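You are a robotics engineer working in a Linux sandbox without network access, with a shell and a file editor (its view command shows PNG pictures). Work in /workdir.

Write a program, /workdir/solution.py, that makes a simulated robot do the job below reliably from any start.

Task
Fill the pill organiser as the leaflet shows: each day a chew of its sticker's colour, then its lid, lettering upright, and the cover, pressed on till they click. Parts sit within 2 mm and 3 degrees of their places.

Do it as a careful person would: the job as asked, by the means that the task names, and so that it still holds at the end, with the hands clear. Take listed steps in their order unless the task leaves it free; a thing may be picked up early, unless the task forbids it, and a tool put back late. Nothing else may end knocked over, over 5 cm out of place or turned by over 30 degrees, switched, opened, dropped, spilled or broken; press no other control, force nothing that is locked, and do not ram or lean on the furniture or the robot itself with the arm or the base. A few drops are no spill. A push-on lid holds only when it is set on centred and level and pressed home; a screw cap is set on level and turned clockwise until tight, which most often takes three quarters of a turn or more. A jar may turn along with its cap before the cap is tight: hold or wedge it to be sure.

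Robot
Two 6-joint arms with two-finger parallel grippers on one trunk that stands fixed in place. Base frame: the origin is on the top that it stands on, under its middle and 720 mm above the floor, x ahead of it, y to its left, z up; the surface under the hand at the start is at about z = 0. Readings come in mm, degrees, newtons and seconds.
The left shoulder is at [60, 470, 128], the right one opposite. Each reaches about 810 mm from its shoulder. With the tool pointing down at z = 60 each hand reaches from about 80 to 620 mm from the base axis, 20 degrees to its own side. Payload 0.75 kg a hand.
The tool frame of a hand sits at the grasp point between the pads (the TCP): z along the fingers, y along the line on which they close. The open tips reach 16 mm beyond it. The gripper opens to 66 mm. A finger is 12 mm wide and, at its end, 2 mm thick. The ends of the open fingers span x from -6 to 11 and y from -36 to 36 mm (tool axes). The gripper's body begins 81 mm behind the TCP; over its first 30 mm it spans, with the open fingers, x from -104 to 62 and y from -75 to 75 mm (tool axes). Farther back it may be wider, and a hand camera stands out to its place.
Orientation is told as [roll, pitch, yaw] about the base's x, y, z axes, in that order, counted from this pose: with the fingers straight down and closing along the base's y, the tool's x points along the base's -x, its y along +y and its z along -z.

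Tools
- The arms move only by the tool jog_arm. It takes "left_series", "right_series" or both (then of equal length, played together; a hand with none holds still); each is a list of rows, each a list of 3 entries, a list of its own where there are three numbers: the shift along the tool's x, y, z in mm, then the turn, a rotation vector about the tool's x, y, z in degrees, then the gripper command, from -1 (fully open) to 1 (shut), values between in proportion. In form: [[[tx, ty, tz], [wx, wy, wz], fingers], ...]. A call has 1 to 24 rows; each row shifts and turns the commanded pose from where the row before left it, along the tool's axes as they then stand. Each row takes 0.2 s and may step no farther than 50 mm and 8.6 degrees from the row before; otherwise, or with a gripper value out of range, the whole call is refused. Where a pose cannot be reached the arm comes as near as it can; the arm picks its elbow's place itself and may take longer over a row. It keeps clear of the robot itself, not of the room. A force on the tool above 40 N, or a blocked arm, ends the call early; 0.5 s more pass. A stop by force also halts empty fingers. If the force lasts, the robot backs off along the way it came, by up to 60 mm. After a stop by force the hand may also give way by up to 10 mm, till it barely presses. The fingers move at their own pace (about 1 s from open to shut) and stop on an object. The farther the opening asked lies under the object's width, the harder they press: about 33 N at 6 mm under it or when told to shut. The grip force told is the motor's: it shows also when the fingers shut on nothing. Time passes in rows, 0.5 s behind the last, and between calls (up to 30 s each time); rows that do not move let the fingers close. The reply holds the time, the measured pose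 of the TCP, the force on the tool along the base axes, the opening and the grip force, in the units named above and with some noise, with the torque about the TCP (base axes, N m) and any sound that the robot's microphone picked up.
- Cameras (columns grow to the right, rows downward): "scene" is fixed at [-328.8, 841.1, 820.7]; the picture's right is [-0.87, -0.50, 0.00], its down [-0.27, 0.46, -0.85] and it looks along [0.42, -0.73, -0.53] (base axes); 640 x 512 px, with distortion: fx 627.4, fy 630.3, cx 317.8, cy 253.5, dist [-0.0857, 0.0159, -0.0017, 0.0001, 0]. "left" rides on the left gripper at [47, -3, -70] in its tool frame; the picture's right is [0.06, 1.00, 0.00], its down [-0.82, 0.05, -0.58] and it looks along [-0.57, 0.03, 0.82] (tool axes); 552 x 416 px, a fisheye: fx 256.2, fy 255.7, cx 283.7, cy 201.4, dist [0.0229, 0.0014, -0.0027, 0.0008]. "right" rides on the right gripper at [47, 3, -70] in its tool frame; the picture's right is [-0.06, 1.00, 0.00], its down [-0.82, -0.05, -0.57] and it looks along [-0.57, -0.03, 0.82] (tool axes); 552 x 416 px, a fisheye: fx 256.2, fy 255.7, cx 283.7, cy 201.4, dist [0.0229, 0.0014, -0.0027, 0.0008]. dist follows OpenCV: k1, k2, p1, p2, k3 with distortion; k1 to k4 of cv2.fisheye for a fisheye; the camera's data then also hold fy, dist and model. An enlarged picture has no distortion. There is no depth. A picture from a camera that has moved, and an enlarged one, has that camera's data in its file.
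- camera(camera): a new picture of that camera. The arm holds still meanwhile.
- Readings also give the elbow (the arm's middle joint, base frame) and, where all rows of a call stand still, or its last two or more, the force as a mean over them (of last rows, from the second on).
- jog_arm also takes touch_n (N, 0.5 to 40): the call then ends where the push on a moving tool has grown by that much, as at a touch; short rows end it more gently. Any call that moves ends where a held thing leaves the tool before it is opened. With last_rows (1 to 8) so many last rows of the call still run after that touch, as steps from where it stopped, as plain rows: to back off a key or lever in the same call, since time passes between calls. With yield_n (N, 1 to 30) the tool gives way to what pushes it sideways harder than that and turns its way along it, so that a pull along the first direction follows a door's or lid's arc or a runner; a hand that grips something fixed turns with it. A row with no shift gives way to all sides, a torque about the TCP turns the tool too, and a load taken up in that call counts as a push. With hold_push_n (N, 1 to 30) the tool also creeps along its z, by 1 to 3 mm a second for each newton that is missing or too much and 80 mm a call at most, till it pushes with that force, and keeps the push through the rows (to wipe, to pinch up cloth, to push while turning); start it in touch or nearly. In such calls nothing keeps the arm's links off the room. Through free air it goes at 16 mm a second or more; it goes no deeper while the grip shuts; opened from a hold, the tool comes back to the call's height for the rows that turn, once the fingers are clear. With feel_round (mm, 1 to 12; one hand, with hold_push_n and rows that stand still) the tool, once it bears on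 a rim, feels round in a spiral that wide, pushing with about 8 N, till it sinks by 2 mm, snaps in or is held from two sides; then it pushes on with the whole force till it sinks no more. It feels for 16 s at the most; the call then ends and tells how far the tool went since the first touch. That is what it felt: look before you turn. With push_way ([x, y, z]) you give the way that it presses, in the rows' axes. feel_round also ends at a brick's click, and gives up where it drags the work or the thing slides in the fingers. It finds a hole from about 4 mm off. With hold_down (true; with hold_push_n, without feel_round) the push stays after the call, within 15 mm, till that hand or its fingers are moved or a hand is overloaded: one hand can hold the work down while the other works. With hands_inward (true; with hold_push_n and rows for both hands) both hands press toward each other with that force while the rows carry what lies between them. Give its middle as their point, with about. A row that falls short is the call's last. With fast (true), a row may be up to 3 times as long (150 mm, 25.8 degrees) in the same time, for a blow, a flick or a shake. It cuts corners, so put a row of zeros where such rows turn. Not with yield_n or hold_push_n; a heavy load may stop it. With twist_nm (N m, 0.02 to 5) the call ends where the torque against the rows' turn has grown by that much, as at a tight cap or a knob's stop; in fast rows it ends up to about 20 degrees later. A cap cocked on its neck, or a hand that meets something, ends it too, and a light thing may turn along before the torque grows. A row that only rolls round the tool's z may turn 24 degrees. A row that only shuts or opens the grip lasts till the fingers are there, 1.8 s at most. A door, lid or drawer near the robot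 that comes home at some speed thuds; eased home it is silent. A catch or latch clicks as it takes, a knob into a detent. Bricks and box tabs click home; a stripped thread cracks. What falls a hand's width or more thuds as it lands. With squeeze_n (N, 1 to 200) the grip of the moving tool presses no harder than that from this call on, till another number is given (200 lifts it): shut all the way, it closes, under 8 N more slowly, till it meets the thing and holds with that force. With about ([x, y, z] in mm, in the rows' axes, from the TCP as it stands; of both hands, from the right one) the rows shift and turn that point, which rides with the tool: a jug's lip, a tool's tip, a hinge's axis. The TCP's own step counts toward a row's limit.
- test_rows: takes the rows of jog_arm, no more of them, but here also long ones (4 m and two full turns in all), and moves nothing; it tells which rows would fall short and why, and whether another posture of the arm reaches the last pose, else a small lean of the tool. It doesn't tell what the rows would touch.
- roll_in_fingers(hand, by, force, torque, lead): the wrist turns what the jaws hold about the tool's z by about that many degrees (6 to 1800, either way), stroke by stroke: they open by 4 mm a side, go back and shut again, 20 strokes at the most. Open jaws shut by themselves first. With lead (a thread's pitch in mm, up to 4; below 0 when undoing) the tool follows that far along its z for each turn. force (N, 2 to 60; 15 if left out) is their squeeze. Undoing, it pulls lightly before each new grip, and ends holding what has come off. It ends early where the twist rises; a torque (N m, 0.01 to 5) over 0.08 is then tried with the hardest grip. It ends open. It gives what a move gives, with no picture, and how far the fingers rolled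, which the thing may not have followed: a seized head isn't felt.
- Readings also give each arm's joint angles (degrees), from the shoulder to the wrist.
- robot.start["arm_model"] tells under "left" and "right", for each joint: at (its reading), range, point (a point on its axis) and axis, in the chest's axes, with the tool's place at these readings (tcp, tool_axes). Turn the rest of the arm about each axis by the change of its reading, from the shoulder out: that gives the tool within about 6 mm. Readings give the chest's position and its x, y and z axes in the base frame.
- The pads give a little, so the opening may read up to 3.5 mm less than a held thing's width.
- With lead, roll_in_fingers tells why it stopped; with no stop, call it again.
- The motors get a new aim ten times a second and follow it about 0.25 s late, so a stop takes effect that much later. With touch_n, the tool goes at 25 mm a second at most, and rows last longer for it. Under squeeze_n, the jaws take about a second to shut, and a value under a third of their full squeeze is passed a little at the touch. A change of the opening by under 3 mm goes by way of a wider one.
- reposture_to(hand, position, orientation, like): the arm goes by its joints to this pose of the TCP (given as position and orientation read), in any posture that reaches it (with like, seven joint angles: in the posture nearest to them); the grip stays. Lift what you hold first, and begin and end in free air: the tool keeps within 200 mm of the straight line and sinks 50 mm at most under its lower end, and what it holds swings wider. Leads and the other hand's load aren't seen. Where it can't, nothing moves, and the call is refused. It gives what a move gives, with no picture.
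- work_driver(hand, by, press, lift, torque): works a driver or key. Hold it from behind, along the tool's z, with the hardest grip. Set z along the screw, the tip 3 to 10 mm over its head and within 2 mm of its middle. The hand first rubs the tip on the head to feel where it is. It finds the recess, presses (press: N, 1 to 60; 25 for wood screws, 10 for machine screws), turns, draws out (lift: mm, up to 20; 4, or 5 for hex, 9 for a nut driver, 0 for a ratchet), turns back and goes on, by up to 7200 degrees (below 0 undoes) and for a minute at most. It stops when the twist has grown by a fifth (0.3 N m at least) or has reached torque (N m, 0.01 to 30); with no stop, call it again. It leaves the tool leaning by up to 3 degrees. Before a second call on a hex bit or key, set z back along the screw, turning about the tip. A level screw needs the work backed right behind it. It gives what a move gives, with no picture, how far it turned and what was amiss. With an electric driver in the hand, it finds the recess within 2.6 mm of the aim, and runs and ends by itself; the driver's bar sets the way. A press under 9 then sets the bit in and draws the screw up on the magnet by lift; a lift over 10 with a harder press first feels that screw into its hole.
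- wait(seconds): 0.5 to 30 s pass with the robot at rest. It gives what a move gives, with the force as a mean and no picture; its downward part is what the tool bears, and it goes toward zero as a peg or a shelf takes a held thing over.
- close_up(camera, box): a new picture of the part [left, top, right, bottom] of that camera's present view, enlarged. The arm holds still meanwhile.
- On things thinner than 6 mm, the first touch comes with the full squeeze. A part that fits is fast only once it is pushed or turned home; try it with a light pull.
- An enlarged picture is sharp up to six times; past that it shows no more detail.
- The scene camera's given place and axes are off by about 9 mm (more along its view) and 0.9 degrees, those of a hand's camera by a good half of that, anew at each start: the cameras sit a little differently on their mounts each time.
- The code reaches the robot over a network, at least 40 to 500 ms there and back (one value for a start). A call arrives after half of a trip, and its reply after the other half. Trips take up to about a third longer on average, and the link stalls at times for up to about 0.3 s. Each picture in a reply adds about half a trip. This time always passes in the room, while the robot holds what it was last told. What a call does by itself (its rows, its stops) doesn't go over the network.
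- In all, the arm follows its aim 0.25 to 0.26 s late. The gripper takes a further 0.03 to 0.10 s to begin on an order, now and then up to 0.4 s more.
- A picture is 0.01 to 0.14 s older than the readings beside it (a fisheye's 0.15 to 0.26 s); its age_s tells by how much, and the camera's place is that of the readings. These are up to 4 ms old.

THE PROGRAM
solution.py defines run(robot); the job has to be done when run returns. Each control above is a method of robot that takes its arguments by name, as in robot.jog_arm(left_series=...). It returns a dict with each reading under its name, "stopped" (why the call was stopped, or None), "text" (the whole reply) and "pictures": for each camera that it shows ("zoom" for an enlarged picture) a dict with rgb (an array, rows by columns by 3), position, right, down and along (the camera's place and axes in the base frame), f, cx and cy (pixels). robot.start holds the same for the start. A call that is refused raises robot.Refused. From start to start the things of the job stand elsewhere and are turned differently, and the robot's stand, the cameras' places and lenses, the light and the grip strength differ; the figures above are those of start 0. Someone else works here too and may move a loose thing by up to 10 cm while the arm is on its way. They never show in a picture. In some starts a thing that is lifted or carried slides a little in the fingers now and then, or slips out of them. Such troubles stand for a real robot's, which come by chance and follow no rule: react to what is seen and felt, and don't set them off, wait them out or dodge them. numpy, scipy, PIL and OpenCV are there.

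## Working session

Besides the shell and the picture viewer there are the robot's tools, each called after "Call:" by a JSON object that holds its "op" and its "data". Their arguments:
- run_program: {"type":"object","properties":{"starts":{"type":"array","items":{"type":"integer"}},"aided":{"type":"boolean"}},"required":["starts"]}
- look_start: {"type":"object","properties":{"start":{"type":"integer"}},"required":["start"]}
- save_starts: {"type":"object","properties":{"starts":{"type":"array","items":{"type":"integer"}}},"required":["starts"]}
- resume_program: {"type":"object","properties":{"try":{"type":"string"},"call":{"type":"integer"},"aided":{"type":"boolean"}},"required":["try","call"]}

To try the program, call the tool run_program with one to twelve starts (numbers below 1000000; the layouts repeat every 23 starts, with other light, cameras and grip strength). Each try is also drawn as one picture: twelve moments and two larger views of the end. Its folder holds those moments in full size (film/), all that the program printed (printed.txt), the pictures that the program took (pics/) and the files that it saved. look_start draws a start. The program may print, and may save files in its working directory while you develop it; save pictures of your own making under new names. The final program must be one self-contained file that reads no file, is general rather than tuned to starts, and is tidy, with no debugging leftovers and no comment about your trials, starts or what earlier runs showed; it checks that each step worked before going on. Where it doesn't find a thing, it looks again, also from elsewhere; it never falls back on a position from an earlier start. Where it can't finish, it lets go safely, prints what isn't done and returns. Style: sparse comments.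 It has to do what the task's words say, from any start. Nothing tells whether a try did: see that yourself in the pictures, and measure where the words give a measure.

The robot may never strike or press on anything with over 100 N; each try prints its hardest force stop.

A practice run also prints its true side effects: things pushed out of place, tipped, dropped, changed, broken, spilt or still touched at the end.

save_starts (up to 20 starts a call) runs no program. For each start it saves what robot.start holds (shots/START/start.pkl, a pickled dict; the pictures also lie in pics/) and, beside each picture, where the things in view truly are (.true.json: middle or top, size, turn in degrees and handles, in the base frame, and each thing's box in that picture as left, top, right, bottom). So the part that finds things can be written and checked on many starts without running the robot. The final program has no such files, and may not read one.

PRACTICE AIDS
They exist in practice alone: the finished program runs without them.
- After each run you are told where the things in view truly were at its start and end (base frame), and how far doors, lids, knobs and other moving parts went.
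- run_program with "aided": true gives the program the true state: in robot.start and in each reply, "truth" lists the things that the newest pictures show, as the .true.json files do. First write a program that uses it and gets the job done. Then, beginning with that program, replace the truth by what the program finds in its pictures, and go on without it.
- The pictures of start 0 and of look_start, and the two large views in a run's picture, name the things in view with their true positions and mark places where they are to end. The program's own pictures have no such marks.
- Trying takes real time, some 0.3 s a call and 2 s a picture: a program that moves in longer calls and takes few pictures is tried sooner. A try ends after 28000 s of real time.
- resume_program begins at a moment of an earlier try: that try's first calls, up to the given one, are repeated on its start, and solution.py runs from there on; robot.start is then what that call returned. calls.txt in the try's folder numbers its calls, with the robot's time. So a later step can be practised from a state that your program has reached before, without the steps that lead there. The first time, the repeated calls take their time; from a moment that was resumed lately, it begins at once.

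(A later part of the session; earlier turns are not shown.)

```bash
cd /workdir && for s in 3 6 7 12; do echo "=== $s"; grep "EXAMINE\|RIGHTING\|PUT DOWN\|INJECT\|TOUR\|PRINT\|SEEN.*chew\|seen\|silh\|MOVED\|EVENT" runs/031_start$s/trace.txt | grep -v "slipped\|snap" | sed 's/np.float64//g' | cut -c1-170 | awk '/silhouettes/{s=s" "$NF; next} {print $0, s; s=""}' ; done
```

```text
=== 3
[0] TOUR 1 
[67] PUT DOWN [200.  60.   0.   0.   0.   0.] 
[80] INJECT Tuesday lid [235.1  46.7  69.8] 
[100] EXAMINE Tuesday lid [236.   42.9  12. ] [236.   45.2   1.    0.2   0.5 -26.2] [('tuesday lid', [237.0, 47.0, 8.0], 0)]  0.07
[130]   MOVED green chew True [ 206.7 -131.1  -45. ] 
[147] INJECT green chew [ 206.1 -131.    71.8] 
[166] EXAMINE green chew [ 222.1 -128.1   12. ] [ 218.2 -131.1    8.9   55.1   87.3   87.9] [('zinc chew', [225.0, -126.0, 9.0], 90)]  0.0
[166] RIGHTING right 14.0 25.0 [ 224.5 -128.1   10.5    0.3   -0.2  -64.4] turns 1.0 
[183] PUT DOWN [175.1  15.1   9.   41.8 100.8 100.8]  0.01
[196] EXAMINE green chew [179.2  20.9  12. ] [175.5  17.2   8.9 -35.7  84.1  35. ] [('zinc chew', [181.0, 23.0, 9.0], 90)]  0.0
[196] RIGHTING left 18.0 29.0 [ 181.2   23.    10.   -54.3  -23.5 -125.7] turns 0.0 
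[218] PUT DOWN [ 180.3   20.3    0.6    4.7    2.  -134.9]  0.04
[231] EXAMINE green chew [180.6  20.   12. ] [ 180.4   19.9   -0.     0.4   -0.5 -134.5] [('zinc chew', [181.0, 21.0, 7.0], 0)]  0.0
[258]   seen green chew 3 [-0.4  0.5  0.   0.   0.   0.1] truth [-1.  0. 16.] yaw 0 tilt 0 
[260] SEEN green chew 3 [-0.7  0.5  0.   0.   0.  -0.1] truth [-1.  0. 16.] yaw 0 tilt 0 
[277] INJECT Saturday lid [ 516.6 -269.2   56.5] 
[299] EXAMINE Saturday lid [ 519.9 -267.9   12. ] [ 518.1 -266.7    1.2   -0.6   -0.3  -79.3] [('saturday lid', [520.0, -264.0, 8.0], 0)]  0.03
[346] INJECT pink chew [294.1  68.4  73.6] 
[379] EXAMINE pink chew [201.2  46.9  12. ] [197.5  53.4   8.9  49.6  79.5 -48.7] [('calcium chew', [201.0, 48.0, 9.0], 90)]  0.01
[379] RIGHTING right 18.0 29.0 [200.6  47.2  10.4   0.6  -0.4 -63.2] turns 1.0 
[401] PUT DOWN [ 187.    20.     9.  -127.3    0.   127.3]  0.01
[416] EXAMINE pink chew [180.2  20.5  12. ] [187.7  20.5   9.  -70.8 -68.4  68.1] [('calcium chew', [181.0, 22.0, 9.0], 90)]  0.01
[416] RIGHTING right 18.0 29.0 [179.6  20.7   9.9  -1.1 -47.   -1.3] turns 0.0 
[443] PUT DOWN [180.   19.5   0.6  -4.    0.   -0. ]  0.01
[458] EXAMINE pink chew [182.8  21.1  12. ] [181.2  20.2  -0.1  -1.    0.4 179.9] [('calcium chew', [182.0, 22.0, 7.0], 0)]  0.01
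[526]   seen pink chew 2 [0.7 0.7 0.  0.  0.  0.9] truth [-0.  1. 16.] yaw 0 tilt 0 
[528] SEEN pink chew 2 [0.5 0.4 0.  0.  0.  0.9] truth [-0.  1. 16.] yaw 0 tilt 0 
[540] INJECT Thursday lid [ 354.8 -150.4   73.4] 
[560] EXAMINE Thursday lid [ 416.4 -142.6   12. ] [ 414.4 -142.1   44.   178.3   17.    -0.7] [('thursday lid', [415.0, -140.0, 33.0], 180)]  0.07
[560] RIGHTING right 34.0 45.0 [ 414.6 -143.3   34.5   41.5  -33.5   94.3] turns 1.0 
[579] PUT DOWN [195.2  35.2  24.8  43.  103.8  98.5]  0.25
[594] EXAMINE Thursday lid [178.   25.1  12. ] [178.5  25.8   1.8  -0.2  -0.4 135.3] [('thursday lid', [179.0, 27.0, 8.0], 0)]  0.07
[621] PRINT The organiser is filled and closed. 
=== 6
[0] TOUR 1 
[61] INJECT Tuesday lid [ 464.7 -282.6   79.1] 
[84] EXAMINE Tuesday lid [ 451.2 -265.2   12. ] [ 457.6 -282.8    0.9   -0.7   -0.6 -105.2] [('tuesday lid', [452.0, -289.0, 8.0], 0)]  0.03
[134] PUT DOWN [180.  60.   0.   0.   0.   0.] 
[153] INJECT green chew [179.9  58.2  52.3] 
[178] EXAMINE green chew [163.4  42.3  12. ] [162.   44.4   0.    0.7  -0.2  79. ] [('zinc chew', [161.0, 43.0, 7.0], 0)]  0.0
[214]   seen green chew 3 [ 1.2 -0.1  0.   0.   0.  -0.4] truth [ 1. -1. 16.] yaw 0 tilt 0 
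[216] SEEN green chew 3 [ 0.9 -0.1  0.   0.   0.  -0.4] truth [ 1. -1. 16.] yaw 0 tilt 0 
[233] INJECT Sunday lid [ 254.4 -193.1   73.4] 
[253] EXAMINE Sunday lid [ 242.2 -185.1   12. ] [ 242.2 -185.     0.4    0.    -0.6   58.5] [('sunday lid', [238.0, -188.0, 8.0], 0)]  0.01
[260] PRINT Trying again: the Sunday lid is not where it was 
[303] INJECT pink chew [421.3 136.3  66. ] 
[328] EXAMINE pink chew [414.8 131.5  12. ] [421.3 135.5  -0.1   0.3   0.2 -42. ] [('calcium chew', [421.0, 131.0, 7.0], 0)]  0.01
[366]   EVENT pop None 
[383]   seen pink chew 2 [-0.8  0.1  0.   0.   0.  -0.1] truth [-1. -0. 16.] yaw 0 tilt 0 
[385] SEEN pink chew 2 [-1.   0.   0.   0.   0.  -0.3] truth [-1. -0. 16.] yaw 0 tilt 0 
[404] INJECT Thursday lid [ 354.2 -189.2   74.5] 
[425] EXAMINE Thursday lid [ 390.2 -142.4   12. ] [ 396.  -145.7   20.6 -177.6  -27.7    2.4] [('thursday lid', [390.0, -150.0, 8.0], 180)]  0.1
[425] RIGHTING right 48.0 59.0 [ 395.6 -145.7   10.8    2.8  -14.8   17.6] turns 2.0 
[443] PUT DOWN [180.   80.   15.  166.3  68.9   0. ]  0.37
[458] EXAMINE Thursday lid [182.5  83.2  12. ] [ 181.1   82.1   20.7   68.8 -166.1   -0.7] [('thursday lid', [180.0, 80.0, 8.0], 180)]  0.06
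[458] RIGHTING right 48.0 59.0 [180.3  81.4  11.2  18.9 -44.3  42.2] turns 1.0 
[482] PUT DOWN [173.3  80.   18.1 132.2  -0.  122.1]  0.36
[496] EXAMINE Thursday lid [162.2  81.   12. ] [ 161.7   81.8    2.8    0.2   -0.3 -179.8] [('thursday lid', [161.0, 80.0, 8.0], 0)]  0.1
[528] PRINT The organiser is filled and closed. 
=== 7
[0] TOUR 1 
[59] INJECT Tuesday lid [ 202.2 -141.2   71.1] 
[81] EXAMINE Tuesday lid [ 206.3 -142.4   12. ] [ 205.  -142.4    0.9   -0.1    0.1  173.2] [('tuesday lid', [207.0, -142.0, 8.0], 0)]  0.03
[119] INJECT green chew [311.5  11.1  72.7] 
[139] EXAMINE green chew [312.4   8.7  12. ] [312.   10.1  -0.1  -0.5  -0.5  83.5] [('zinc chew', [313.0, 11.0, 7.0], 0)]  0.01
[193]   seen green chew 3 [0.6 0.4 0.  0.  0.  0.5] truth [-0.  1. 16.] yaw 0 tilt 0 
[195] SEEN green chew 3 [0.3 0.3 0.  0.  0.  0.3] truth [-0.  1. 16.] yaw 0 tilt 0 
[210] INJECT Saturday lid [ 209.4 -192.8   70.4] 
[228] EXAMINE Saturday lid [ 210.6 -193.3   12. ] [ 209.7 -192.8    1.     0.2   -1.1 -131.5] [('saturday lid', [212.0, -192.0, 8.0], 0)]  0.04
[264] INJECT pink chew [256.8  39.9  53.1] 
[287] EXAMINE pink chew [257.6  35.9  12. ] [258.1  39.4  -0.2   0.    0.3 168.1] [('calcium chew', [258.0, 40.0, 7.0], 0)]  0.02
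[321]   seen pink chew 2 [0.  0.2 0.  0.  0.  0.2] truth [-1. -0. 16.] yaw 0 tilt 0 
[323] SEEN pink chew 2 [-0.3  0.2  0.   0.   0.  -0.3] truth [-1. -0. 16.] yaw 0 tilt 0 
[335] INJECT Thursday lid [ 359.8 -319.2   76.8] 
[357] EXAMINE Thursday lid [ 369.  -345.8   12. ] [ 357.  -319.7   31.6  -19.7   36.   -91.6] [('thursday lid', [363.0, -320.0, 38.0], 40)]  0.24
[357] RIGHTING right 34.0 45.0 [ 363.2 -321.8   40.4   10.4   38.3   -4.8] turns 0.0 
[376] PUT DOWN [180.  40.   0.  -0.   0. -90.]  0.5
[391] EXAMINE Thursday lid [182.6  41.5  12. ] [181.   41.5   2.    0.1  -0.2 -90.4] [('thursday lid', [182.0, 42.0, 8.0], 0)]  0.07
[417] PRINT The organiser is filled and closed. 
=== 12
[0] TOUR 1 
[57] INJECT Monday lid [ 370.8 -395.3   69.3] 
[89] EXAMINE Monday lid [ 350.7 -440.4   12. ] [ 349.4 -441.1   15.6 -178.    23.5    0.4] [('monday lid', [356.0, -439.0, 8.0], 180)]  0.03
[89] RIGHTING right 48.0 59.0 [ 350.7 -441.3    6.8    5.5   38.7  -14.3] turns 1.0 
[113] PUT DOWN [ 175.2   -4.8   18.  -104.9  -43.4  -97.7]  0.04
[128] EXAMINE Monday lid [177.4   3.9  12. ] [ 176.3   -1.6   17.9 -101.1  -41.  -100.4] [('monday lid', [185.0, 5.0, 17.0], 90)]  0.03
[128] RIGHTING left 48.0 59.0 [ 184.5    6.6   18.9  -55.   -21.8 -125.5] turns 0.0 
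[149] PUT DOWN [180.  -19.5   1.1   3.1  -3.1  90. ]  0.04
[164] EXAMINE Monday lid [180.2 -19.9  12. ] [180.7 -20.4   0.9  -0.1   0.1  90.5] [('monday lid', [184.0, -19.0, 8.0], 0)]  0.04
[197]   MOVED green chew True [ 173.2 -117.6   33.7] 
[210] INJECT green chew [ 185.7 -114.7   72.4] 
[230] EXAMINE green chew [233.7 -74.9  12. ] [232.  -75.6  13.9  13.3 179.3  -1.2] [('zinc chew', [236.0, -74.0, 7.0], 180)]  0.01
[230] RIGHTING right 18.0 29.0 [230.9 -75.5   7.9  -4.2 -46.9  -7.7] turns 1.0 
[249] PUT DOWN [ 155.1  -24.9   10.  -105.2  -43.6  -97.5]  0.01
[265] EXAMINE green chew [159.2 -18.4  12. ] [155.2 -23.5   8.8  41.5 100.2 101.6] [('zinc chew', [164.0, -17.0, 9.0], 90)]  0.01
[265] RIGHTING left 18.0 29.0 [ 160.9  -17.8   10.   -54.6  -22.6 -125.5] turns 0.0 
[293] PUT DOWN [180.  -19.6   0.5   3.4  -0.   -0. ]  0.01
[308] EXAMINE green chew [179.9 -19.3  12. ] [178.8 -20.2  -0.   -0.2  -0.3 -91.4] [('zinc chew', [183.0, -18.0, 7.0], 0)]  0.01
[330]   seen green chew 3 [-0.4  0.2  0.   0.   0.   0. ] truth [-1. -0. 16.] yaw 0 tilt 0 
[332] SEEN green chew 3 [-0.6  0.2  0.   0.   0.  -0.2] truth [-1. -0. 16.] yaw 0 tilt 0 
[345] INJECT Sunday lid [ 176.6 -244.8   73.1] 
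[364] EXAMINE Sunday lid [ 186.2 -229.5   12. ] [ 177.6 -245.9    0.     0.4   -0.2  -33.3] [('sunday lid', [183.0, -244.0, 8.0], 0)]  0.01
[403] INJECT pink chew [254.7  31.7  80.5] 
[424] EXAMINE pink chew [257.4  27.7  12. ] [ 253.6   29.3   -0.1    1.    -0.1 -160.4] [('calcium chew', [256.0, 31.0, 7.0], 0)]  0.02
[456]   seen pink chew 2 [ 0.  -0.7  0.   0.   0.  -0.5] truth [-0. -0. 16.] yaw 0 tilt 0 
[458] SEEN pink chew 2 [-0.2 -0.8  0.   0.   0.  -0.1] truth [-0. -0. 16.] yaw 0 tilt 0 
[472] INJECT Thursday lid [ 263.5 -282.7   71.8] 
[493] EXAMINE Thursday lid [ 264.5 -279.5   12. ] [ 263.4 -283.     1.1    0.2   -0.3    3.7] [('thursday lid', [269.0, -281.0, 8.0], 0)]  0.05
[525] PRINT The organiser is filled and closed. 
```

```bash
cd /workdir && ls src tmp | head -100 && wc -l src/*.py && cat tmp/mk.sh && cat tmp/trace.py
```

```text
src:
10_geom.py
20_shapes.py
30_eye.py
35_find.py
37_stray.py
40_arm.py
50_world.py
55_table.py
57_plan.py
60_job.py

tmp:
30_eye.bak
a.png
b.png
base0.py
base1.py
boxpnp.py
cal1.pkl
cal1.py
cal2.py
cal3.pkl
cal3.py
cam.py
dev.py
drop.py
e1.py
e2.py
e3.py
e4.py
e40.py
e41.py
e5.py
e6.py
e7.py
e8.py
e9.py
ex_030_start12.pkl
ex_030_start3.pkl
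ex_030_start6.pkl
ex_030_start7.pkl
fing.py
fric.py
geo1.pkl
geo1.py
geo2.pkl
geo2.py
geo3.py
hover.pkl
kin.py
layouts.pkl
lib.py
m_005_start14.png
m_006_start1.png
mk.sh
mont.py
o.txt
o1.txt
org_023_start24.pkl
org_023_start35.pkl
org_024_start24.pkl
org_024_start25.pkl
org_024_start27.pkl
org_024_start28.pkl
org_024_start35.pkl
ov.py
p1.py
p2.py
p3.py
p4.py
q.py
rp.py
scene0.png
scene1.png
src_bak_016
sub.py
t1.py
t10.py
t11.py
t12.py
t13.py
t14.py
t15.py
t16.py
t17.py
t18.py
t19.py
t2.py
t20.py
t21.py
t22.py
t23.py
t24.py
t25.py
t26.py
t27.py
t28.py
t29.py
t3.py
  100 src/10_geom.py
  204 src/20_shapes.py
  183 src/30_eye.py
  221 src/35_find.py
  118 src/37_stray.py
  292 src/40_arm.py
   65 src/50_world.py
   68 src/55_table.py
  179 src/57_plan.py
  564 src/60_job.py
 1994 total
#!/bin/bash
# usage: mk.sh experiment.py  -> solution.py
cd /workdir; for f in src/*.py; do cat $f; done > solution.py; cat tmp/dev.py "$@" >> solution.py; python3 -m py_compile solution.py
# development wrapper: writes trace.txt and overlays, prints little
import resource
_run=run; TR=[]; EYES=[]; JOB=[]; STOP_AFTER=None; DIAG=True
def tr(*a): TR.append(f'[{len(JOB[0].robot.log)-1 if JOB else 0}] '+' '.join(str(x) for x in a))
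_print=print
def print(*a): tr('PRINT',*a); _print(f'[{len(JOB[0].robot.log)-1}]',*[str(x)[:150] for x in a])
_Fi=Fit.__init__
def _fi(s,eye,shape,guess,*a,**k):
    _Fi(s,eye,shape,guess,*a,**k); s.guess=guess; eye.__dict__.setdefault('fits',{})[getattr(shape,'__name__','')]=s
Fit.__init__=_fi
_look=Arm.look
def _lk(s,*a):
    if JOB[0].table: flush()
    e=_look(s,*a); e.n=len(s.robot.log)-1; EYES.append(e); return e
def flush():
    for e in EYES: cv2.imwrite(f'o{e.n:04d}.jpg',draw(e,getattr(e,'fits',{}).values(),str(e.n))[...,::-1])
    EYES.clear(); open('trace.txt','w').write('\n'.join(TR)+'\n')
Arm.look=_lk
def wrapm(cls,name,after):
    f=getattr(cls,name)
    def g(s,*a,**k):
        r=f(s,*a,**k); after(s,r,*a,**k); return r
    setattr(cls,name,g)
def truths(job,key):
    for n,k,r in job.robot.log[::-1]:
        if r.get('truth') and n in('camera','close_up'): return [t for t in r['truth'] if key in t['name']]
    return []
def ftxt(f): return 'none' if f is None else f'{f.share:.2f} {f.count} {vec(pose(-f.pivot)@inv(f.guess)@f.pose@pose(f.pivot))}'
wrapm(Job,'measure',lambda s,r,eye,part,*a,**k:tr('  measure',part,ftxt(r)))
wrapm(Lettering,'match',lambda s,r,eye,guess,*a:tr('  letter',f'{r[1]:.2f}',vec(pose((0,0,-s.top))@inv(guess)@r[0]@pose((0,0,s.top)))))
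wrapm(Job,'sight_organiser',lambda s,r,eye,*a,**k:tr('  org',r is not None,ftxt(eye.fits['organiser_edges'])))
wrapm(Job,'sight',lambda s,r,seat,*a,**k:tr('  on seat',vec(inv(r@seat)@s.arm.hand@s.held.grip)))
wrapm(Arm,'settle',lambda s,r,*a,**k:tr('  settle',round(r,2)))
wrapm(Planner,'plan',lambda s,r,*a:tr('PLAN',r[0],r[1].arm.side,(r[1].across,round(r[1].tilt)),vec(r[2])[[0,1,5]],'->',vec(r[3])[[0,1,2,5]]))
wrapm(Arm,'can_travel',lambda s,r,*a:r or tr('  REFUSED',s.side,s.robot.log[-1][2]['text'][:120].replace('\n',' ')))
wrapm(Job,'still_there',lambda s,r,part:r or tr('  MOVED',part,part in s.table.parts,vec(part.place)[[0,1,5]]))
wrapm(Job,'grip',lambda s,r,part:tr('  grip',part,s.arm.gap,vec(part.hold.grasp@part.grip)))
wrapm(Job,'survey',lambda s,r:tr('SURVEY',vec(s.organiser),s.table.colours,[(str(p),*[int(v) for v in p.place[:2,3]],round(float(p.weight),2)) for p in s.table.parts]))
RES=[]
wrapm(Arm,'find_fingers',lambda s,r,e:tr('  FINGERS',s.side,round(s.fingers_seen,2),vec(inv(s.told_mount)@s.mount)))
_fg=Arm.fingers
def _fing(s,*a,**k):
    h=s.hand; r=_fg(s,*a,**k); tr('  fingers',round(s.opening,1),'gap',s.gap,'moved',vec(pose(-TIP)@inv(h)@s.hand@pose(TIP)),'elbow',int(s.q[2]/DEG)); return r
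Arm.fingers=_fing
_rec=Job.recover; NREC=[0]; MAXREC=5
def _recover(s):
    NREC[0]+=1
    if NREC[0]>MAXREC: raise KeyboardInterrupt('too many troubles')
    _rec(s)
Job.recover=_recover
_tour=Job.tour; NT=[0]; MAXT=4
def _tr(s,*a):
    NT[0]+=1; tr('TOUR',NT[0])
    if NT[0]>MAXT: raise KeyboardInterrupt('too many tours')
    return _tour(s,*a)
Job.tour=_tr
def _insp(s,r,part,seat):
    day=round(3-seat[1,3]/PITCH); up=s.tip_height(r[0])>40
    o=truths(s,'pill org'); t=''; r=r[1]
    if o:
        O=flat(*o[0]['centre'][:2],0,(o[0]['yaw']+90)*DEG); c=apply(O@seat,(0,0,0))
        ts=sorted(truths(s,part.kind.name),key=lambda t:np.hypot(*(t['centre'][:2]-c[:2])))
        if ts: t=f"truth {(np.array(ts[0]['centre'])-[*c[:2],0])@(O@seat)[:3,:3]} yaw {wrap(ts[0]['yaw']-o[0]['yaw'],90):.0f} tilt {ts[0].get('tilt')}"
    tr('SEEN' if up else '  seen',part,day,None if r is None else vec(r),t); RES.append(f"{part.kind.name[0] if up else 'i'}{day}:"+('?' if r is None else f"{np.hypot(*r[:2,3]):.1f}/{abs(heading(r))/DEG:.1f}"))
wrapm(Job,'inspect',_insp)
def _att(s,r,part,seat):
    day=round(3-seat[1,3]/PITCH); tr('DONE',part.kind.name,day)
wrapm(Job,'seated',_att)
wrapm(Job,'examine',lambda s,r,part,spot:tr('EXAMINE',part,spot,None if r is None else vec(r),[(t['name'],t['centre'],t.get('tilt')) for t in truths(s,part.kind.name) if np.linalg.norm(t['centre']-spot)<40]))
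wrapm(Job,'close_in',lambda s,r,part:tr('  close_in',vec(part.place)))
wrapm(Job,'put_down',lambda s,r,place:tr('PUT DOWN',vec(place)))
wrapm(Job,'reach_in',lambda s,r,*a:tr('REACHED IN',round(s.tip_height(r[0]),1)))
wrapm(Planner,'righting',lambda s,r,part:tr('RIGHTING',r.arm.side,r.width,r.opening,vec(part.place@r.grasp@pose(TIP,DOWN)),'turns',laid(part.kind,inv(r.grasp))[1]))
_ms=match_silhouettes
def match_silhouettes(kind,views,*a):
    r=_ms(kind,views,*a); tr('  silhouettes',len(views),round(r[1],2)); return r
_tf=to_floor
def to_floor(part,found,seat,cam):
    r=_tf(part,found,seat,cam); tr('  to_floor',round((inv(seat)@found)[2,3],1),round(part.lettering.scale,3)); return r
_ji=Job.__init__
def _jinit(s,r): _ji(s,r); JOB.append(s); SETUP(s)
Job.__init__=_jinit
def SETUP(job): pass
_work=Job.work
def work(s):
    try: _work(s)
    except Impasse: raise
    except Exception: _print(traceback.format_exc()[-600:]); raise
Job.work=work
def run(robot):
    R=Rec(robot)
    def hook(n,k,r):
        if r.get('stopped') or r.get('heard'): tr('  EVENT',r.get('heard'),str(r.get('stopped'))[:130])
    R.hook=hook; t0=time.time()
    try: _run(R)
    except BaseException: _print(traceback.format_exc()[-400:])
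    finally:
        _print(' '.join(r for r in RES if r[0] in 'ci' or '?' in r),'left',len(JOB[0].steps),'calls',len(R.log),'clock',[r['clock'] for _,_,r in R.log if 'clock' in r][-1],'real',int(time.time()-t0),'MB',resource.getrusage(0).ru_maxrss//1024)
        flush()
        R.save()
```

```bash
cd /workdir && cat src/60_job.py
```

```text
# ---------------------------------------------------------------- the job

# Where a hand looks from: x, y, z, yaw, pitch.
OUTLOOKS = {"right": [(330, -100, 200, 0, 10), (400, -200, 250, 90, 10), (300, -120, 150, 160, 0), (200, -130, 250, 90, 15),
                      (150, -330, 270, 90, 10), (440, -400, 270, 0, 10), (250, -470, 270, 0, 10)],
            "left": [(290, 20, 190, -10, 10), (370, 120, 240, -90, 10), (270, 10, 150, -160, 0), (170, 130, 260, -90, 15),
                     (200, 330, 270, -90, 10), (400, 280, 270, -20, 10)]}
SHIFTS = [(0, 0, 0, 0, 0), (-40, 40, 30, 35, 5), (30, 20, -20, -35, -5)]
# Heights of the fingertips.
TRAVEL, HOVER, DEEPEST = 72, 65, 17.8


def surroundings(organiser, seat):
    return apply(organiser @ pose((0, seat[1, 3], 17)), corners((42, 54), 18))


def near_seat(off, share):
    """Whether a part is within this share of what is allowed."""
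    return np.less(apart(off, np.eye(4)), (2 * share, 3 * DEG * share)).all()


def to_floor(part, found, seat, camera):
    """A chew known to stand on the floor is slid there along the line of sight, and its print scaled to suit."""
    ray = apply(found, CHEW.pivot) - camera[:3, 3]
    further = -(inv(seat) @ found)[2, 3] / ray[2]
    part.lettering.scale *= 1 + further
    return pose(further * ray) @ found


class Job:
    def __init__(self, robot):
        self.robot, self.arms = robot, [Arm(robot, side) for side in OUTLOOKS]
        self.arm, self.out = self.arms[0], set(self.arms)
        self.reckoning = self.table = self.planner = None
        # The part in the fingers, and the one that has been touched and is not yet known to be well placed.
        self.held = self.astray = None
        self.steps = [(CHEW, day) for day in range(7)] + [(LID, day) for day in range(7)] + [(COVER, 3)]
        self.flaws = []

    @property
    def organiser(self):
        return self.reckoning.organiser

    def park(self, arm):
        arm.travel(outlook(300, 0.9 * arm.shoulder[1], 250, 0, 0), 130)
        self.out.discard(arm)

    def use(self, arm):
        for other in self.out - {arm}:
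            self.park(other)
        self.arm, self.out = arm, {arm}

    # ------------------------------------------------------------ looking round

    def visit(self, arm, hand, height):
        """Takes the open hand to a pose, if it can get there."""
        self.use(arm)
        arm.opening = 66
        if free := arm.can_travel(hand, height):
            arm.travel(hand, height)
        return free

    def tour(self, shift):
        for arm in self.arms:
            for view in OUTLOOKS[arm.side]:
                if self.visit(arm, outlook(*(view + np.multiply(shift, (1, np.sign(arm.shoulder[1]), 1, 1, 1)))), 130):
                    eye = arm.look()
                    if not self.reckoning and arm.fingers_seen < 0.97:
                        arm.find_fingers(eye)
                    yield eye

    def survey(self):
        eyes = []
        for shift in SHIFTS:
            eyes += self.tour(shift)
            if found := first_sight(eyes):
                break
        else:
            raise Impasse("the organiser was not found")
        eye, fit = found
        self.reckoning = Reckoning(self.arms, eye.place @ fit.pose)
        self.table = Table(self.reckoning)
        self.planner = Planner(self.arms, self.table)
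        plan = apply(self.organiser, patch((-40, 40), (-130, 130), RIM))
        eyes.sort(key=lambda other: (other is not eye, other.arm is not eye.arm,
                                     -other.colours(plan)[1].mean() * sharpness(other, self.organiser)))
        near = [eye for eye in eyes if self.sight_organiser(eye) is not None]
        self.reckoning.rework()
        for arm in self.arms:
            arm.white = white_balance([eye for eye in near if eye.arm is arm], self.organiser)
        for eye in eyes:
            eye.rgb /= eye.arm.white
        self.take_stock(eyes)
        self.table.colours = [sticker_colour(near, self.organiser, day) for day in range(7)]

    def take_stock(self, eyes):
        for eye in eyes:
            eye.place = eye.arm.camera(eye.q)
            eye.blockers = np.vstack([eye.blockers, carried(inv(eye.place) @ self.organiser, ORGANISER, -0.5)])
            self.table.note(eye)
        for cover in spot_cover(eyes, self.organiser):
            self.table.merge(cover)

    def find(self, kind, name):
        for shift in SHIFTS[1:] + SHIFTS[:1]:
            if not self.table.candidates(kind, name):
                self.take_stock(list(self.tour(shift)))
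        return self.table.candidates(kind, name)

    def sight_organiser(self, eye, guess=None, blockers=()):
        """The organiser's pose as this picture shows it, or None."""
        arm, pivot = eye.arm, np.array([0, 0, 20.0])
        doubt = self.reckoning.doubt(arm, eye.q, self.organiser, pivot)
        seen = inv(arm.camera(eye.q)) @ (self.organiser if guess is None else guess)
        lids = [carried(seen @ inv(self.organiser) @ part.place, LID.solid, 1) for part in self.table.seated if part.kind is LID]
        options = {"pivot": pivot, "blockers": np.vstack([eye.blockers, *blockers, *lids])}
        reach = np.linalg.norm(doubt[:2])
        strip = Fit(eye, strip_edges, seen, 3 * doubt, min(30, 6 * reach), **options)
        fit = max((Fit(eye, organiser_edges, start, k * doubt, min(30, times * reach), **options)
                   for start, k, times in ((seen, 2, 3), (seen, 4, 6), (strip.pose, 3, 0.6))), key=lambda fit: fit.score)
        if doubt[1] > 6:
            fit = slide_along(eye, fit, 2 * doubt)
        if fit.share < 0.55 or fit.count < (40 if reach < 6 else 250):
            return None
        if guess is None and not self.reckoning.learn(arm, eye.q, fit):
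            return None
        eye.place = arm.camera(eye.q)
        return eye.place @ fit.pose

    def measure(self, eye, part, place, sigma, reach, blockers=None):
        """Fits the part's outline, starting from where it is thought to be."""
        kind, (inside, outside) = part.kind, part.colours(eye, place)
        tint = eye.haze(inside, outside) if kind is COVER else eye.tint(vivid(inside), dull(outside))
        return Fit(eye, kind.edges, inv(eye.place) @ place, sigma, reach, kind.pivot, tint, blockers)

    def recognise(self, eye, part, place, sigma, reach, blockers=None):
        """The pose of a part that has been seen closely before: by its lettering, or else by its outline."""
        if part.lettering:
            seen, likeness = part.lettering.match(eye, inv(eye.place) @ place, sigma, reach)
            if likeness > 0.7:
                return eye.place @ seen
        fit = self.measure(eye, part, place, sigma, reach, blockers)
        return eye.place @ fit.pose if fit.share > 0.45 else None

    # ------------------------------------------------------------ picking up

    def still_there(self, part):
        """Looks down on the part, and notes what else has changed nearby."""
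        kind, name, planned = part.kind, part.name, part.place
        part.weight = min(part.weight, 0.3)
        self.table.note(self.arm.look())
        return (part in self.table.parts and (part.kind, part.name) == (kind, name)
                and np.less(apart(part.place, planned), (10, 20 * DEG)).all())

    def locate(self, part, sigma, reach, learn=True):
        arm, kind = self.arm, part.kind
        eye = arm.look(None if kind is COVER else apply(part.place, corners(kind.half, kind.top, 16)))
        fit = self.measure(eye, part, part.place, sigma, reach)
        inside, outside = part.colours(eye, eye.place @ fit.pose)
        if fit.share < 0.55 or abs(chroma(vivid(inside)) - chroma(dull(outside))) < (0.045 if kind is COVER else 0.12):
            self.table.forget(part)
            raise Trouble(f"the {part} is not where it was")
        if learn:
            self.reckoning.learn(arm, eye.q, fit, loose=True)
        found = arm.camera() @ fit.pose
        part.place = pose(apply(found, kind.pivot), levelled(found)[:3, :3]) @ pose(-kind.pivot)
        part.lettering = Lettering(eye, kind, inv(arm.camera()) @ part.place) if kind is CHEW else None
        return eye

    def pick(self, part):
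        arm, kind, grasp = self.arm, part.kind, part.hold.grasp
        eye = self.locate(part, spread((6, 6, 3), (1, 1, 6)), 9)
        if kind is LID and apart(turned := bar_side(eye, part.place), part.place)[1] > 1:
            part.place = turned
            raise Trouble(f"the {part} lies the other way round")
        arm.travel(raised(part.place @ grasp, kind.depth + 8), HOVER)
        self.locate(part, spread((3, 3, 1.5), (0.6, 0.6, 3)), 4)
        arm.settle(raised(part.place @ grasp, kind.depth + 4), within=1.5)
        arm.move(raised(part.place @ grasp, 1))
        for again in (True, True, False):
            arm.settle(part.place @ grasp)
            if kind is CHEW:
                self.locate(part, spread((1.5, 1.5, 0.4), (0.3, 0.3, 2)), 3, learn=False)
            self.grip(part)
            x, y, z = (grasp @ part.grip)[:3, 3]
            if not again or np.linalg.norm((x / 2, y / 2, z)) < 0.2 * kind.depth + 0.3:
                return
            self.held = None
            arm.fingers(part.hold.opening)

    def grip(self, part):
        arm, grasp = self.arm, part.hold.grasp
        self.table.forget(part)
        self.astray = part
        arm.fingers(0, part.kind.squeeze)
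        if not self.gripping(part):
            raise Trouble(f"the {part} was missed")
        # The fingers centre the part and square it up.
        x, _, z, _, pitch, _ = unstep(pose(-TIP) @ inv(arm.hand) @ part.place @ grasp @ pose(TIP))
        part.grip, self.held = pose(TIP) @ step([x, 0, z, 0, pitch, 0]) @ pose(-TIP) @ inv(grasp), part

    def gripping(self, part):
        return self.arm.opening == 0 and -4.5 < self.arm.gap - part.hold.width < 2.5

    def check_grip(self, eye):
        """Sees how the part lies in the fingers."""
        arm, part = self.arm, self.held
        thought = arm.hand @ part.grip
        loose = spread((0.8, 2, 2), (3, 1, 1)) if part.hold.across else spread((2, 0.8, 2), (1, 3, 1))
        found = self.recognise(eye, part, thought, spread(0.4, 0.7) if part.lettering else loose, 5)
        if found is not None and part.lettering and np.linalg.norm((found - thought)[:3, 3]) > 1:
            found = self.recognise(eye, part, thought, loose, 5)
        if found is None or not self.gripping(part):
            raise Trouble(f"the {part} has shifted in the fingers")
        part.grip = inv(arm.hand) @ found

    # ------------------------------------------------------------ putting down

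    def carry(self, place, above):
        arm, part = self.arm, self.held
        arm.travel(raised(place, above) @ inv(part.grip), TRAVEL)
        if not self.gripping(part):
            raise Trouble(f"the {part} slipped out")

    def sight(self, seat, organiser=None):
        """Compares the held part with the organiser in one picture; gives the organiser's pose."""
        arm, part = self.arm, self.held
        kind, near = part.kind, self.organiser if organiser is None else organiser
        if kind is COVER:
            eye, held = arm.look(), []
        else:
            eye = arm.look(np.vstack([apply(arm.hand @ part.grip, corners(kind.half, kind.top, 5)), surroundings(near, seat)]))
            self.check_grip(eye)
            held = [carried(inv(eye.place) @ arm.hand @ part.grip, kind.solid, 1)]
        organiser = self.sight_organiser(eye, organiser, held)
        if organiser is None:
            raise Trouble("the organiser is not seen well enough")
        return organiser

    def steer(self, place, above, within, tries=14):
        grip = self.held.grip
        slack = (0.5, 40, 90) if self.held.kind is COVER else (0.5 if above else 1, 10, 25)
        self.arm.settle(raised(place, above) @ inv(grip), grip[:3, 3], within, slack, tries)

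    def let_go(self, opening):
        self.arm.fingers(opening)
        self.held = None
        self.arm.lift(HOVER)

    def put_down(self, place):
        arm, part = self.arm, self.held
        arm.travel(raised(place, 8) @ inv(part.grip), TRAVEL)
        if arm.gap < 5:
            raise Trouble(f"the {part} slipped out")
        self.steer(place, 2, 2, 4)
        self.steer(place, 0, 1.0, 3)
        part.place = arm.hand @ part.grip
        self.let_go(arm.gap + 11)

    def set_aside(self):
        """Leaves the held part on a clear piece of the table."""
        part = self.held
        rests = self.planner.landings(part, self.arm, part.grip)
        rest = next((rest for rest in rests if self.reaches(rest @ inv(part.grip))), None)
        if rest is None:
            raise Trouble(f"there is no room to put the {part} down")
        self.put_down(rest)

    def stands(self, part):
        part.place, part.weight = flat(*part.place[:2, 3], 0, heading(part.place)), 1.0
        self.table.parts.append(part)
        self.astray = None

    def seated(self, part, seat):
        part.place = self.organiser @ seat
        self.table.seated.append(part)
        self.held = self.astray = None
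        self.steps.pop(0)

    def inspect(self, part, seat):
        """The organiser's pose, and that of the released part as seen from its seat."""
        eye = self.arm.look(surroundings(self.organiser, seat))
        organiser = self.sight_organiser(eye, self.organiser)
        if organiser is None:
            raise Trouble("the organiser is not seen well enough")
        blockers = np.vstack([eye.blockers, carried(inv(eye.place) @ organiser, WALLS[:-1], 0.3)])
        found = self.recognise(eye, part, organiser @ seat, spread((3, 3, 0.2), (0.4, 0.4, 4)), 8, blockers)
        if found is None:
            raise Trouble(f"the {part} is not seen in its place")
        if part.kind is CHEW:
            found = to_floor(part, found, organiser @ seat, eye.place)
        off = inv(organiser @ seat) @ found
        return organiser, flat(*apply(off, part.kind.pivot)[:2], 0, heading(off))

    # ------------------------------------------------------------ chews

    def tip_height(self, organiser):
        return apply(inv(organiser) @ self.arm.hand, TIP)[2]

    def touch_down(self, seat, organiser):
        """Lowers the chew till it is on the cell's floor, or sinks no further."""
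        arm, part, heights = self.arm, self.held, [np.inf]
        for _ in range(3):
            self.steer(organiser @ seat, 0, 0.8, 1)
            organiser = self.sight(seat, organiser)
            heights.append((inv(organiser @ seat) @ arm.hand @ part.grip)[2, 3])
            blocked = heights[-2] - 0.4 < heights[-1] < 2.5
            if heights[-1] < 0 or blocked:
                part.grip = inv(arm.hand) @ to_floor(part, arm.hand @ part.grip, organiser @ seat, arm.camera())
            if heights[-1] < 1 or blocked:
                break
        return organiser

    def set_chew(self, seat, organiser):
        """Even a short fall makes a chew bounce, but fingers that open too deep in the cell jam in its rim."""
        arm, part = self.arm, self.held
        for _ in range(4):
            self.steer(organiser @ seat, 2.5, 0.7, 8)
            organiser = self.touch_down(seat, organiser)
            off, tips = inv(organiser @ seat) @ arm.hand @ part.grip, self.tip_height(organiser)
            if near_seat(off, 0.55) and off[2, 3] < 1.5 or tips < DEEPEST:
                break
        if tips < DEEPEST:
            self.steer(organiser @ seat, off[2, 3] + DEEPEST + 1 - tips, 0.7)
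        arm.fingers(arm.gap + 3.2)
        if arm.gap < arm.opening - 1.1:
            arm.fingers(arm.gap - 0.5)
        self.held = None

    def reach_in(self, part, seat, organiser, off, lean):
        """Brings the open fingers round a chew in its cell. They lean toward the cell's middle, to clear the rim."""
        arm, depth = self.arm, CHEW_TOP - CHEW.depth

        def hand(above):
            side = off[1, 3]
            tips = pose((0, -np.clip(side / 8, -0.5, 0.5), depth + above), turn((np.clip(side * lean, -0.24, 0.24), 0, 0)))
            return organiser @ seat @ off @ tips @ pose((0, 0, -depth)) @ part.hold.grasp

        arm.opening = part.hold.width + 3.2
        arm.move(hand(10), 8)
        organiser, off = self.inspect(part, seat)
        arm.settle(hand(6), within=0.6)
        arm.settle(hand(2.5), within=0.8, tries=3)
        arm.settle(hand(0), within=0.8, tries=3)
        return organiser, off

    def seat_chew(self, seat):
        """True if the chew ends in the middle of its cell."""
        arm, part, shallowest = self.arm, self.held, FLOOR + CHEW_TOP - 2
        self.carry(self.organiser @ seat, RIM - FLOOR + 7)
        organiser = self.sight(seat)
        arm.move(raised(organiser @ seat, 7) @ inv(part.grip), 7)
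        self.set_chew(seat, self.sight(seat, organiser))
        for share, lean in zip(np.linspace(0.6, 0.92, 9), itertools.cycle((0.05, 0.035, 0.07))):
            organiser, off = self.inspect(part, seat)
            if near_seat(off, share) or self.tip_height(organiser) > shallowest:
                arm.lift(HOVER)
                organiser, off = self.inspect(part, seat)
                if near_seat(off, max(share, 0.8)):
                    return True
                organiser, off = self.reach_in(part, seat, organiser, off, lean)
            if self.tip_height(organiser) < shallowest:
                part.place = organiser @ seat @ off
                self.grip(part)
                self.set_chew(seat, organiser)
        arm.lift(HOVER)
        return near_seat(self.inspect(part, seat)[1], 1)

    # ------------------------------------------------------------ lids and cover

    def snap_on(self, seat, rise, force):
        arm, part = self.arm, self.held
        if part.kind is COVER:
            arm.move(raised(arm.hand, 12))
            self.check_grip(arm.look())
        self.carry(self.organiser @ seat, rise + 7)
        organiser = None
        for _ in range(3):
            organiser = self.sight(seat, organiser)
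            arm.move(raised(organiser @ seat, rise + 2.5) @ inv(part.grip), 8)
            if part.kind is COVER:
                organiser = self.sight(seat, organiser)
            self.steer(organiser @ seat, rise + 2, 0.9)
            arm.follow(arm.straight(arm.q, raised(organiser @ seat, 1.5) @ inv(part.grip), 3))
            if not arm.clicked:
                arm.press(force)
            if arm.clicked:
                self.seated(part, seat)
                return self.let_go(part.hold.opening)
            arm.move(raised(organiser @ seat, rise + 7) @ inv(part.grip), 8)
        raise Trouble(f"the {part} did not click")

    def lid_sits(self, part, seat):
        for height in (HOVER, HOVER + 15):
            self.arm.lift(height)
            with contextlib.suppress(Trouble):
                if near_seat(self.inspect(part, seat)[1], 1):
                    return True
        return False

    # ------------------------------------------------------------ fallen parts

    def wide_looks(self, places):
        for place in places:
            arm, hands = self.planner.viewpoints(np.r_[place[:2, 3], 70])
            yield from (arm.look() for hand in hands if self.visit(arm, hand, 130))
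        yield from self.tour(SHIFTS[0])

    def examine(self, part, spot):
        """The part's pose, if it lies near that spot."""
        (arm, hands), eyes = self.planner.viewpoints(spot), []
        for hand in hands:
            if self.visit(arm, hand, 100):
                eyes.append(arm.look(spot + corners((40, 40), 15)))
                self.sight_organiser(eyes[-1])
        for eye in eyes:
            eye.place = arm.camera(eye.q)
        place = lying_pose(part, eyes, self.table.twins(part), self.table.solids(organiser=WALLS))
        if place is not None and part.kind is LID:
            return bar_side(max(eyes, key=lambda eye: unit(inv(place) @ eye.place[:, 3])[2]), place)
        return place

    def search(self, part):
        """Looks for a part by its colour, however it lies."""
        tried = []
        for eye in self.wide_looks([self.arm.hand, part.place]):
            for spot in stray_spots(eye, part, self.table.twins(part), self.organiser)[:2]:
                if sum(np.linalg.norm(spot - other) < 25 for other in tried) < 2:
                    tried.append(spot)
                    if (place := self.examine(part, spot)) is not None:
                        return place
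        return None

    def close_in(self, part):
        """Corrects a fallen part's pose from one close look."""
        kind, middle = part.kind, apply(part.place, part.kind.middle)
        view = Silhouette(self.arm.look(apply(part.place, vertices(kind.solid, -14))), part, self.table.twins(part))
        if not view.found:
            raise Trouble(f"the {part} is not where it was")
        part.place, _ = match_silhouettes(kind, [view], self.table.solids(organiser=WALLS), part.place[None, :3, :3],
                                          middle, np.repeat((30, 3e4), 3))

    def rescue(self, part):
        """One move toward getting a stray part to stand on the table again. False if it is not found."""
        place = None if part.kind is COVER else self.search(part)
        if place is None:
            self.astray = None
            return False
        part.place = place
        if place[2, 2] > np.cos(9 * DEG) and place[2, 3] < 4:
            self.stands(part)
            return True
        self.astray, part.hold = part, self.planner.righting(part)
        arm, grasp = part.hold.arm, part.hold.grasp
        self.use(arm)
        self.planner.shun(arm, place @ grasp, 3)
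        if self.reaches(place @ grasp):
            arm.opening = part.hold.opening
            arm.travel(place @ grasp @ pose((0, 0, -25)), TRAVEL + 15)
            self.close_in(part)
            arm.settle(part.place @ grasp @ pose((0, 0, -16)), within=0.8)
            arm.move(part.place @ grasp @ pose((0, 0, -1)), 5)
            arm.settle(part.place @ grasp, tries=4)
            self.grip(part)
            self.set_aside()
        return True

    # ------------------------------------------------------------ the steps

    def reaches(self, hand):
        clear = self.arm.can_travel(hand, TRAVEL)
        if not clear:
            self.planner.shun(self.arm, hand, 20)
        return clear

    def attempt(self, kind, day):
        """One try at a step, or at something that has to come before it."""
        name = {CHEW: self.table.colours[day], LID: DAYS[day], COVER: "clear"}[kind]
        if not (parts := self.find(kind, name)):
            if not self.rescue(Part(kind, name, self.organiser)):
                raise Impasse(f"no {name} {kind.name} was found")
            return
        part, part.hold, part.place, goal = self.planner.plan(parts, self.organiser @ kind.seat(day))
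        arm, grasp, seat = part.hold.arm, part.hold.grasp, inv(self.organiser) @ goal
        self.use(arm)
        if not self.reaches(part.place @ grasp):
            return
        arm.opening = part.hold.opening
        arm.travel(part.place @ grasp, TRAVEL, descend=False)
        if not self.still_there(part) or not self.reaches(goal @ grasp):
            return
        self.planner.shun(arm, part.place @ grasp, 2)
        self.pick(part)
        if goal[2, 3] == 0:
            self.put_down(goal)
            self.stands(part)
        elif kind is CHEW:
            if not self.seat_chew(seat):
                self.flaws.append(f"{DAYS[day]}'s chew is off the middle of its cell")
            self.seated(part, seat)
        elif kind is LID:
            self.snap_on(seat, PLUG, 15)
            if not self.lid_sits(part, seat):
                self.flaws.append(f"{DAYS[day]}'s lid clicked, but was not seen in its place")
        else:
            self.snap_on(seat, RIM - PLUG + LID_TOP - SHOULDER, 20)

    def release(self):
        """Empties the hand and takes it up clear of everything."""
        arm = self.arm
        if arm.opening == 0 and self.held and arm.gap > 5:
            self.set_aside()
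        elif arm.opening == 0:
            self.let_go(arm.gap + 3.2)
        arm.lift(HOVER)
        self.held, arm.opening = None, 66
        arm.lift(110)

    def recover(self):
        self.release()
        if self.table and not self.astray:
            self.table.note(self.arm.look())

    def work(self):
        effort, upset = collections.Counter(), False
        while self.steps:
            kind, day = self.steps[0]
            effort[kind, day] += 4 if upset else 1
            if effort[kind, day] > 50:
                raise Impasse(f"the {kind.name} could not be put in its place")
            try:
                if upset:
                    self.recover()
                upset = False
                if not self.table:
                    self.survey()
                elif self.astray:
                    self.rescue(self.astray)
                else:
                    self.attempt(kind, day)
            except Trouble as trouble:
                print("Trying again:", trouble)
                upset = True

    def withdraw(self):
        for _ in range(3):
            with contextlib.suppress(Trouble):
                self.release()
                for arm in list(self.out):
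                    self.park(arm)
                return

    def undone(self):
        return self.flaws + ["the cover" if kind is COVER else f"{DAYS[day]}'s {kind.name}" for kind, day in self.steps]


def run(robot):
    job = Job(robot)
    try:
        job.work()
    except Exception as reason:
        print("Stopped:", reason)
    job.withdraw()
    print("Not done: " + "; ".join(job.undone()) if job.undone() else "The organiser is filled and closed.")
```

```bash
cd /workdir && tmp/mk.sh tmp/trace.py && ls runs/031_start6 | head -20 && grep -n -E "^\[(25[0-9]|26[0-9]|36[0-9])\]" runs/031_start6/trace.txt | cut -c1-220
```

```text
calls.txt
film
film.png
log.pkl
o0004.jpg
o0005.jpg
o0008.jpg
o0011.jpg
o0014.jpg
o0017.jpg
o0020.jpg
o0023.jpg
o0027.jpg
o0028.jpg
o0031.jpg
o0034.jpg
o0037.jpg
o0040.jpg
o0043.jpg
o0047.jpg
125:[250]   org True 0.95 51 [-0.2  0.1  0.4  0.1 -0.3  0.1]
126:[253]   org True 0.91 42 [ 0.  -0.   0.1 -0.1 -0.1 -0. ]
127:[253]   silhouettes 3 0.01
128:[253] EXAMINE Sunday lid [ 242.2 -185.1   12. ] [ 242.2 -185.     0.4    0.    -0.6   58.5] [('sunday lid', [238.0, -188.0, 8.0], 0)]
129:[253] PLAN Sunday lid right (np.True_, 0) [ 242.2 -185.    58.5] -> [180.  80.   0. -45.]
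130:[258]   measure Sunday lid 0.93 187 [-0.1  2.5  2.1 -0.8 -0.5 -0. ]
131:[260]   measure Sunday lid 0.63 118 [-1.6 -0.   0.9  0.  -0.1 -0.3]
132:[260] PRINT Trying again: the Sunday lid is not where it was
133:[263] PLAN Sunday lid right (np.False_, 0) [ 183.4 -200.6   58.4] -> [ 334.4 -194.    29.   -89.1]
134:[268]   measure Sunday lid 0.84 150 [ 0.2  0.4 -0.3  0.1 -0.3  0.4]
187:[360]   settle 2.72
188:[361]   letter 0.92 [-0.   0.   0.3  0.   0.4  0.1]
189:[361]   org True 0.88 339 [-0.2 -0.1 -0.2  0.  -0.3 -0.1]
190:[361]   on seat [-1.  -0.4  3.1  0.1  0.5  0. ]
191:[362]   settle 2.09
192:[363]   letter 0.95 [-0.1 -0.   0.2  0.2  0.4 -0.4]
193:[363]   org True 0.88 335 [-0.3 -0.1 -0.1  0.  -0.5 -0.1]
194:[363]   on seat [-1.9 -0.7  1.4  0.3  1.1 -0.3]
195:[364]   settle 2.12
196:[365]   letter 0.95 [ 0.  -0.   0.   0.1  0.4  0.4]
197:[365]   org True 0.88 334 [-0.2 -0.  -0.1 -0.  -0.4 -0. ]
198:[365]   on seat [-1.9 -0.7  1.3  0.4  1.5  0.5]
199:[365]   to_floor 1.3 1.015
200:[366]   EVENT pop None
201:[367]   settle 0.46
202:[368]   settle 1.67
203:[369]   letter 0.95 [-0.1  0.   0.2  0.1  0.2  0.1]
204:[369]   org True 0.89 347 [-0.2 -0.1 -0.2  0.  -0.4 -0.1]
205:[369]   on seat [-1.6  0.1  1.   0.   1.8 -0.1]
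```

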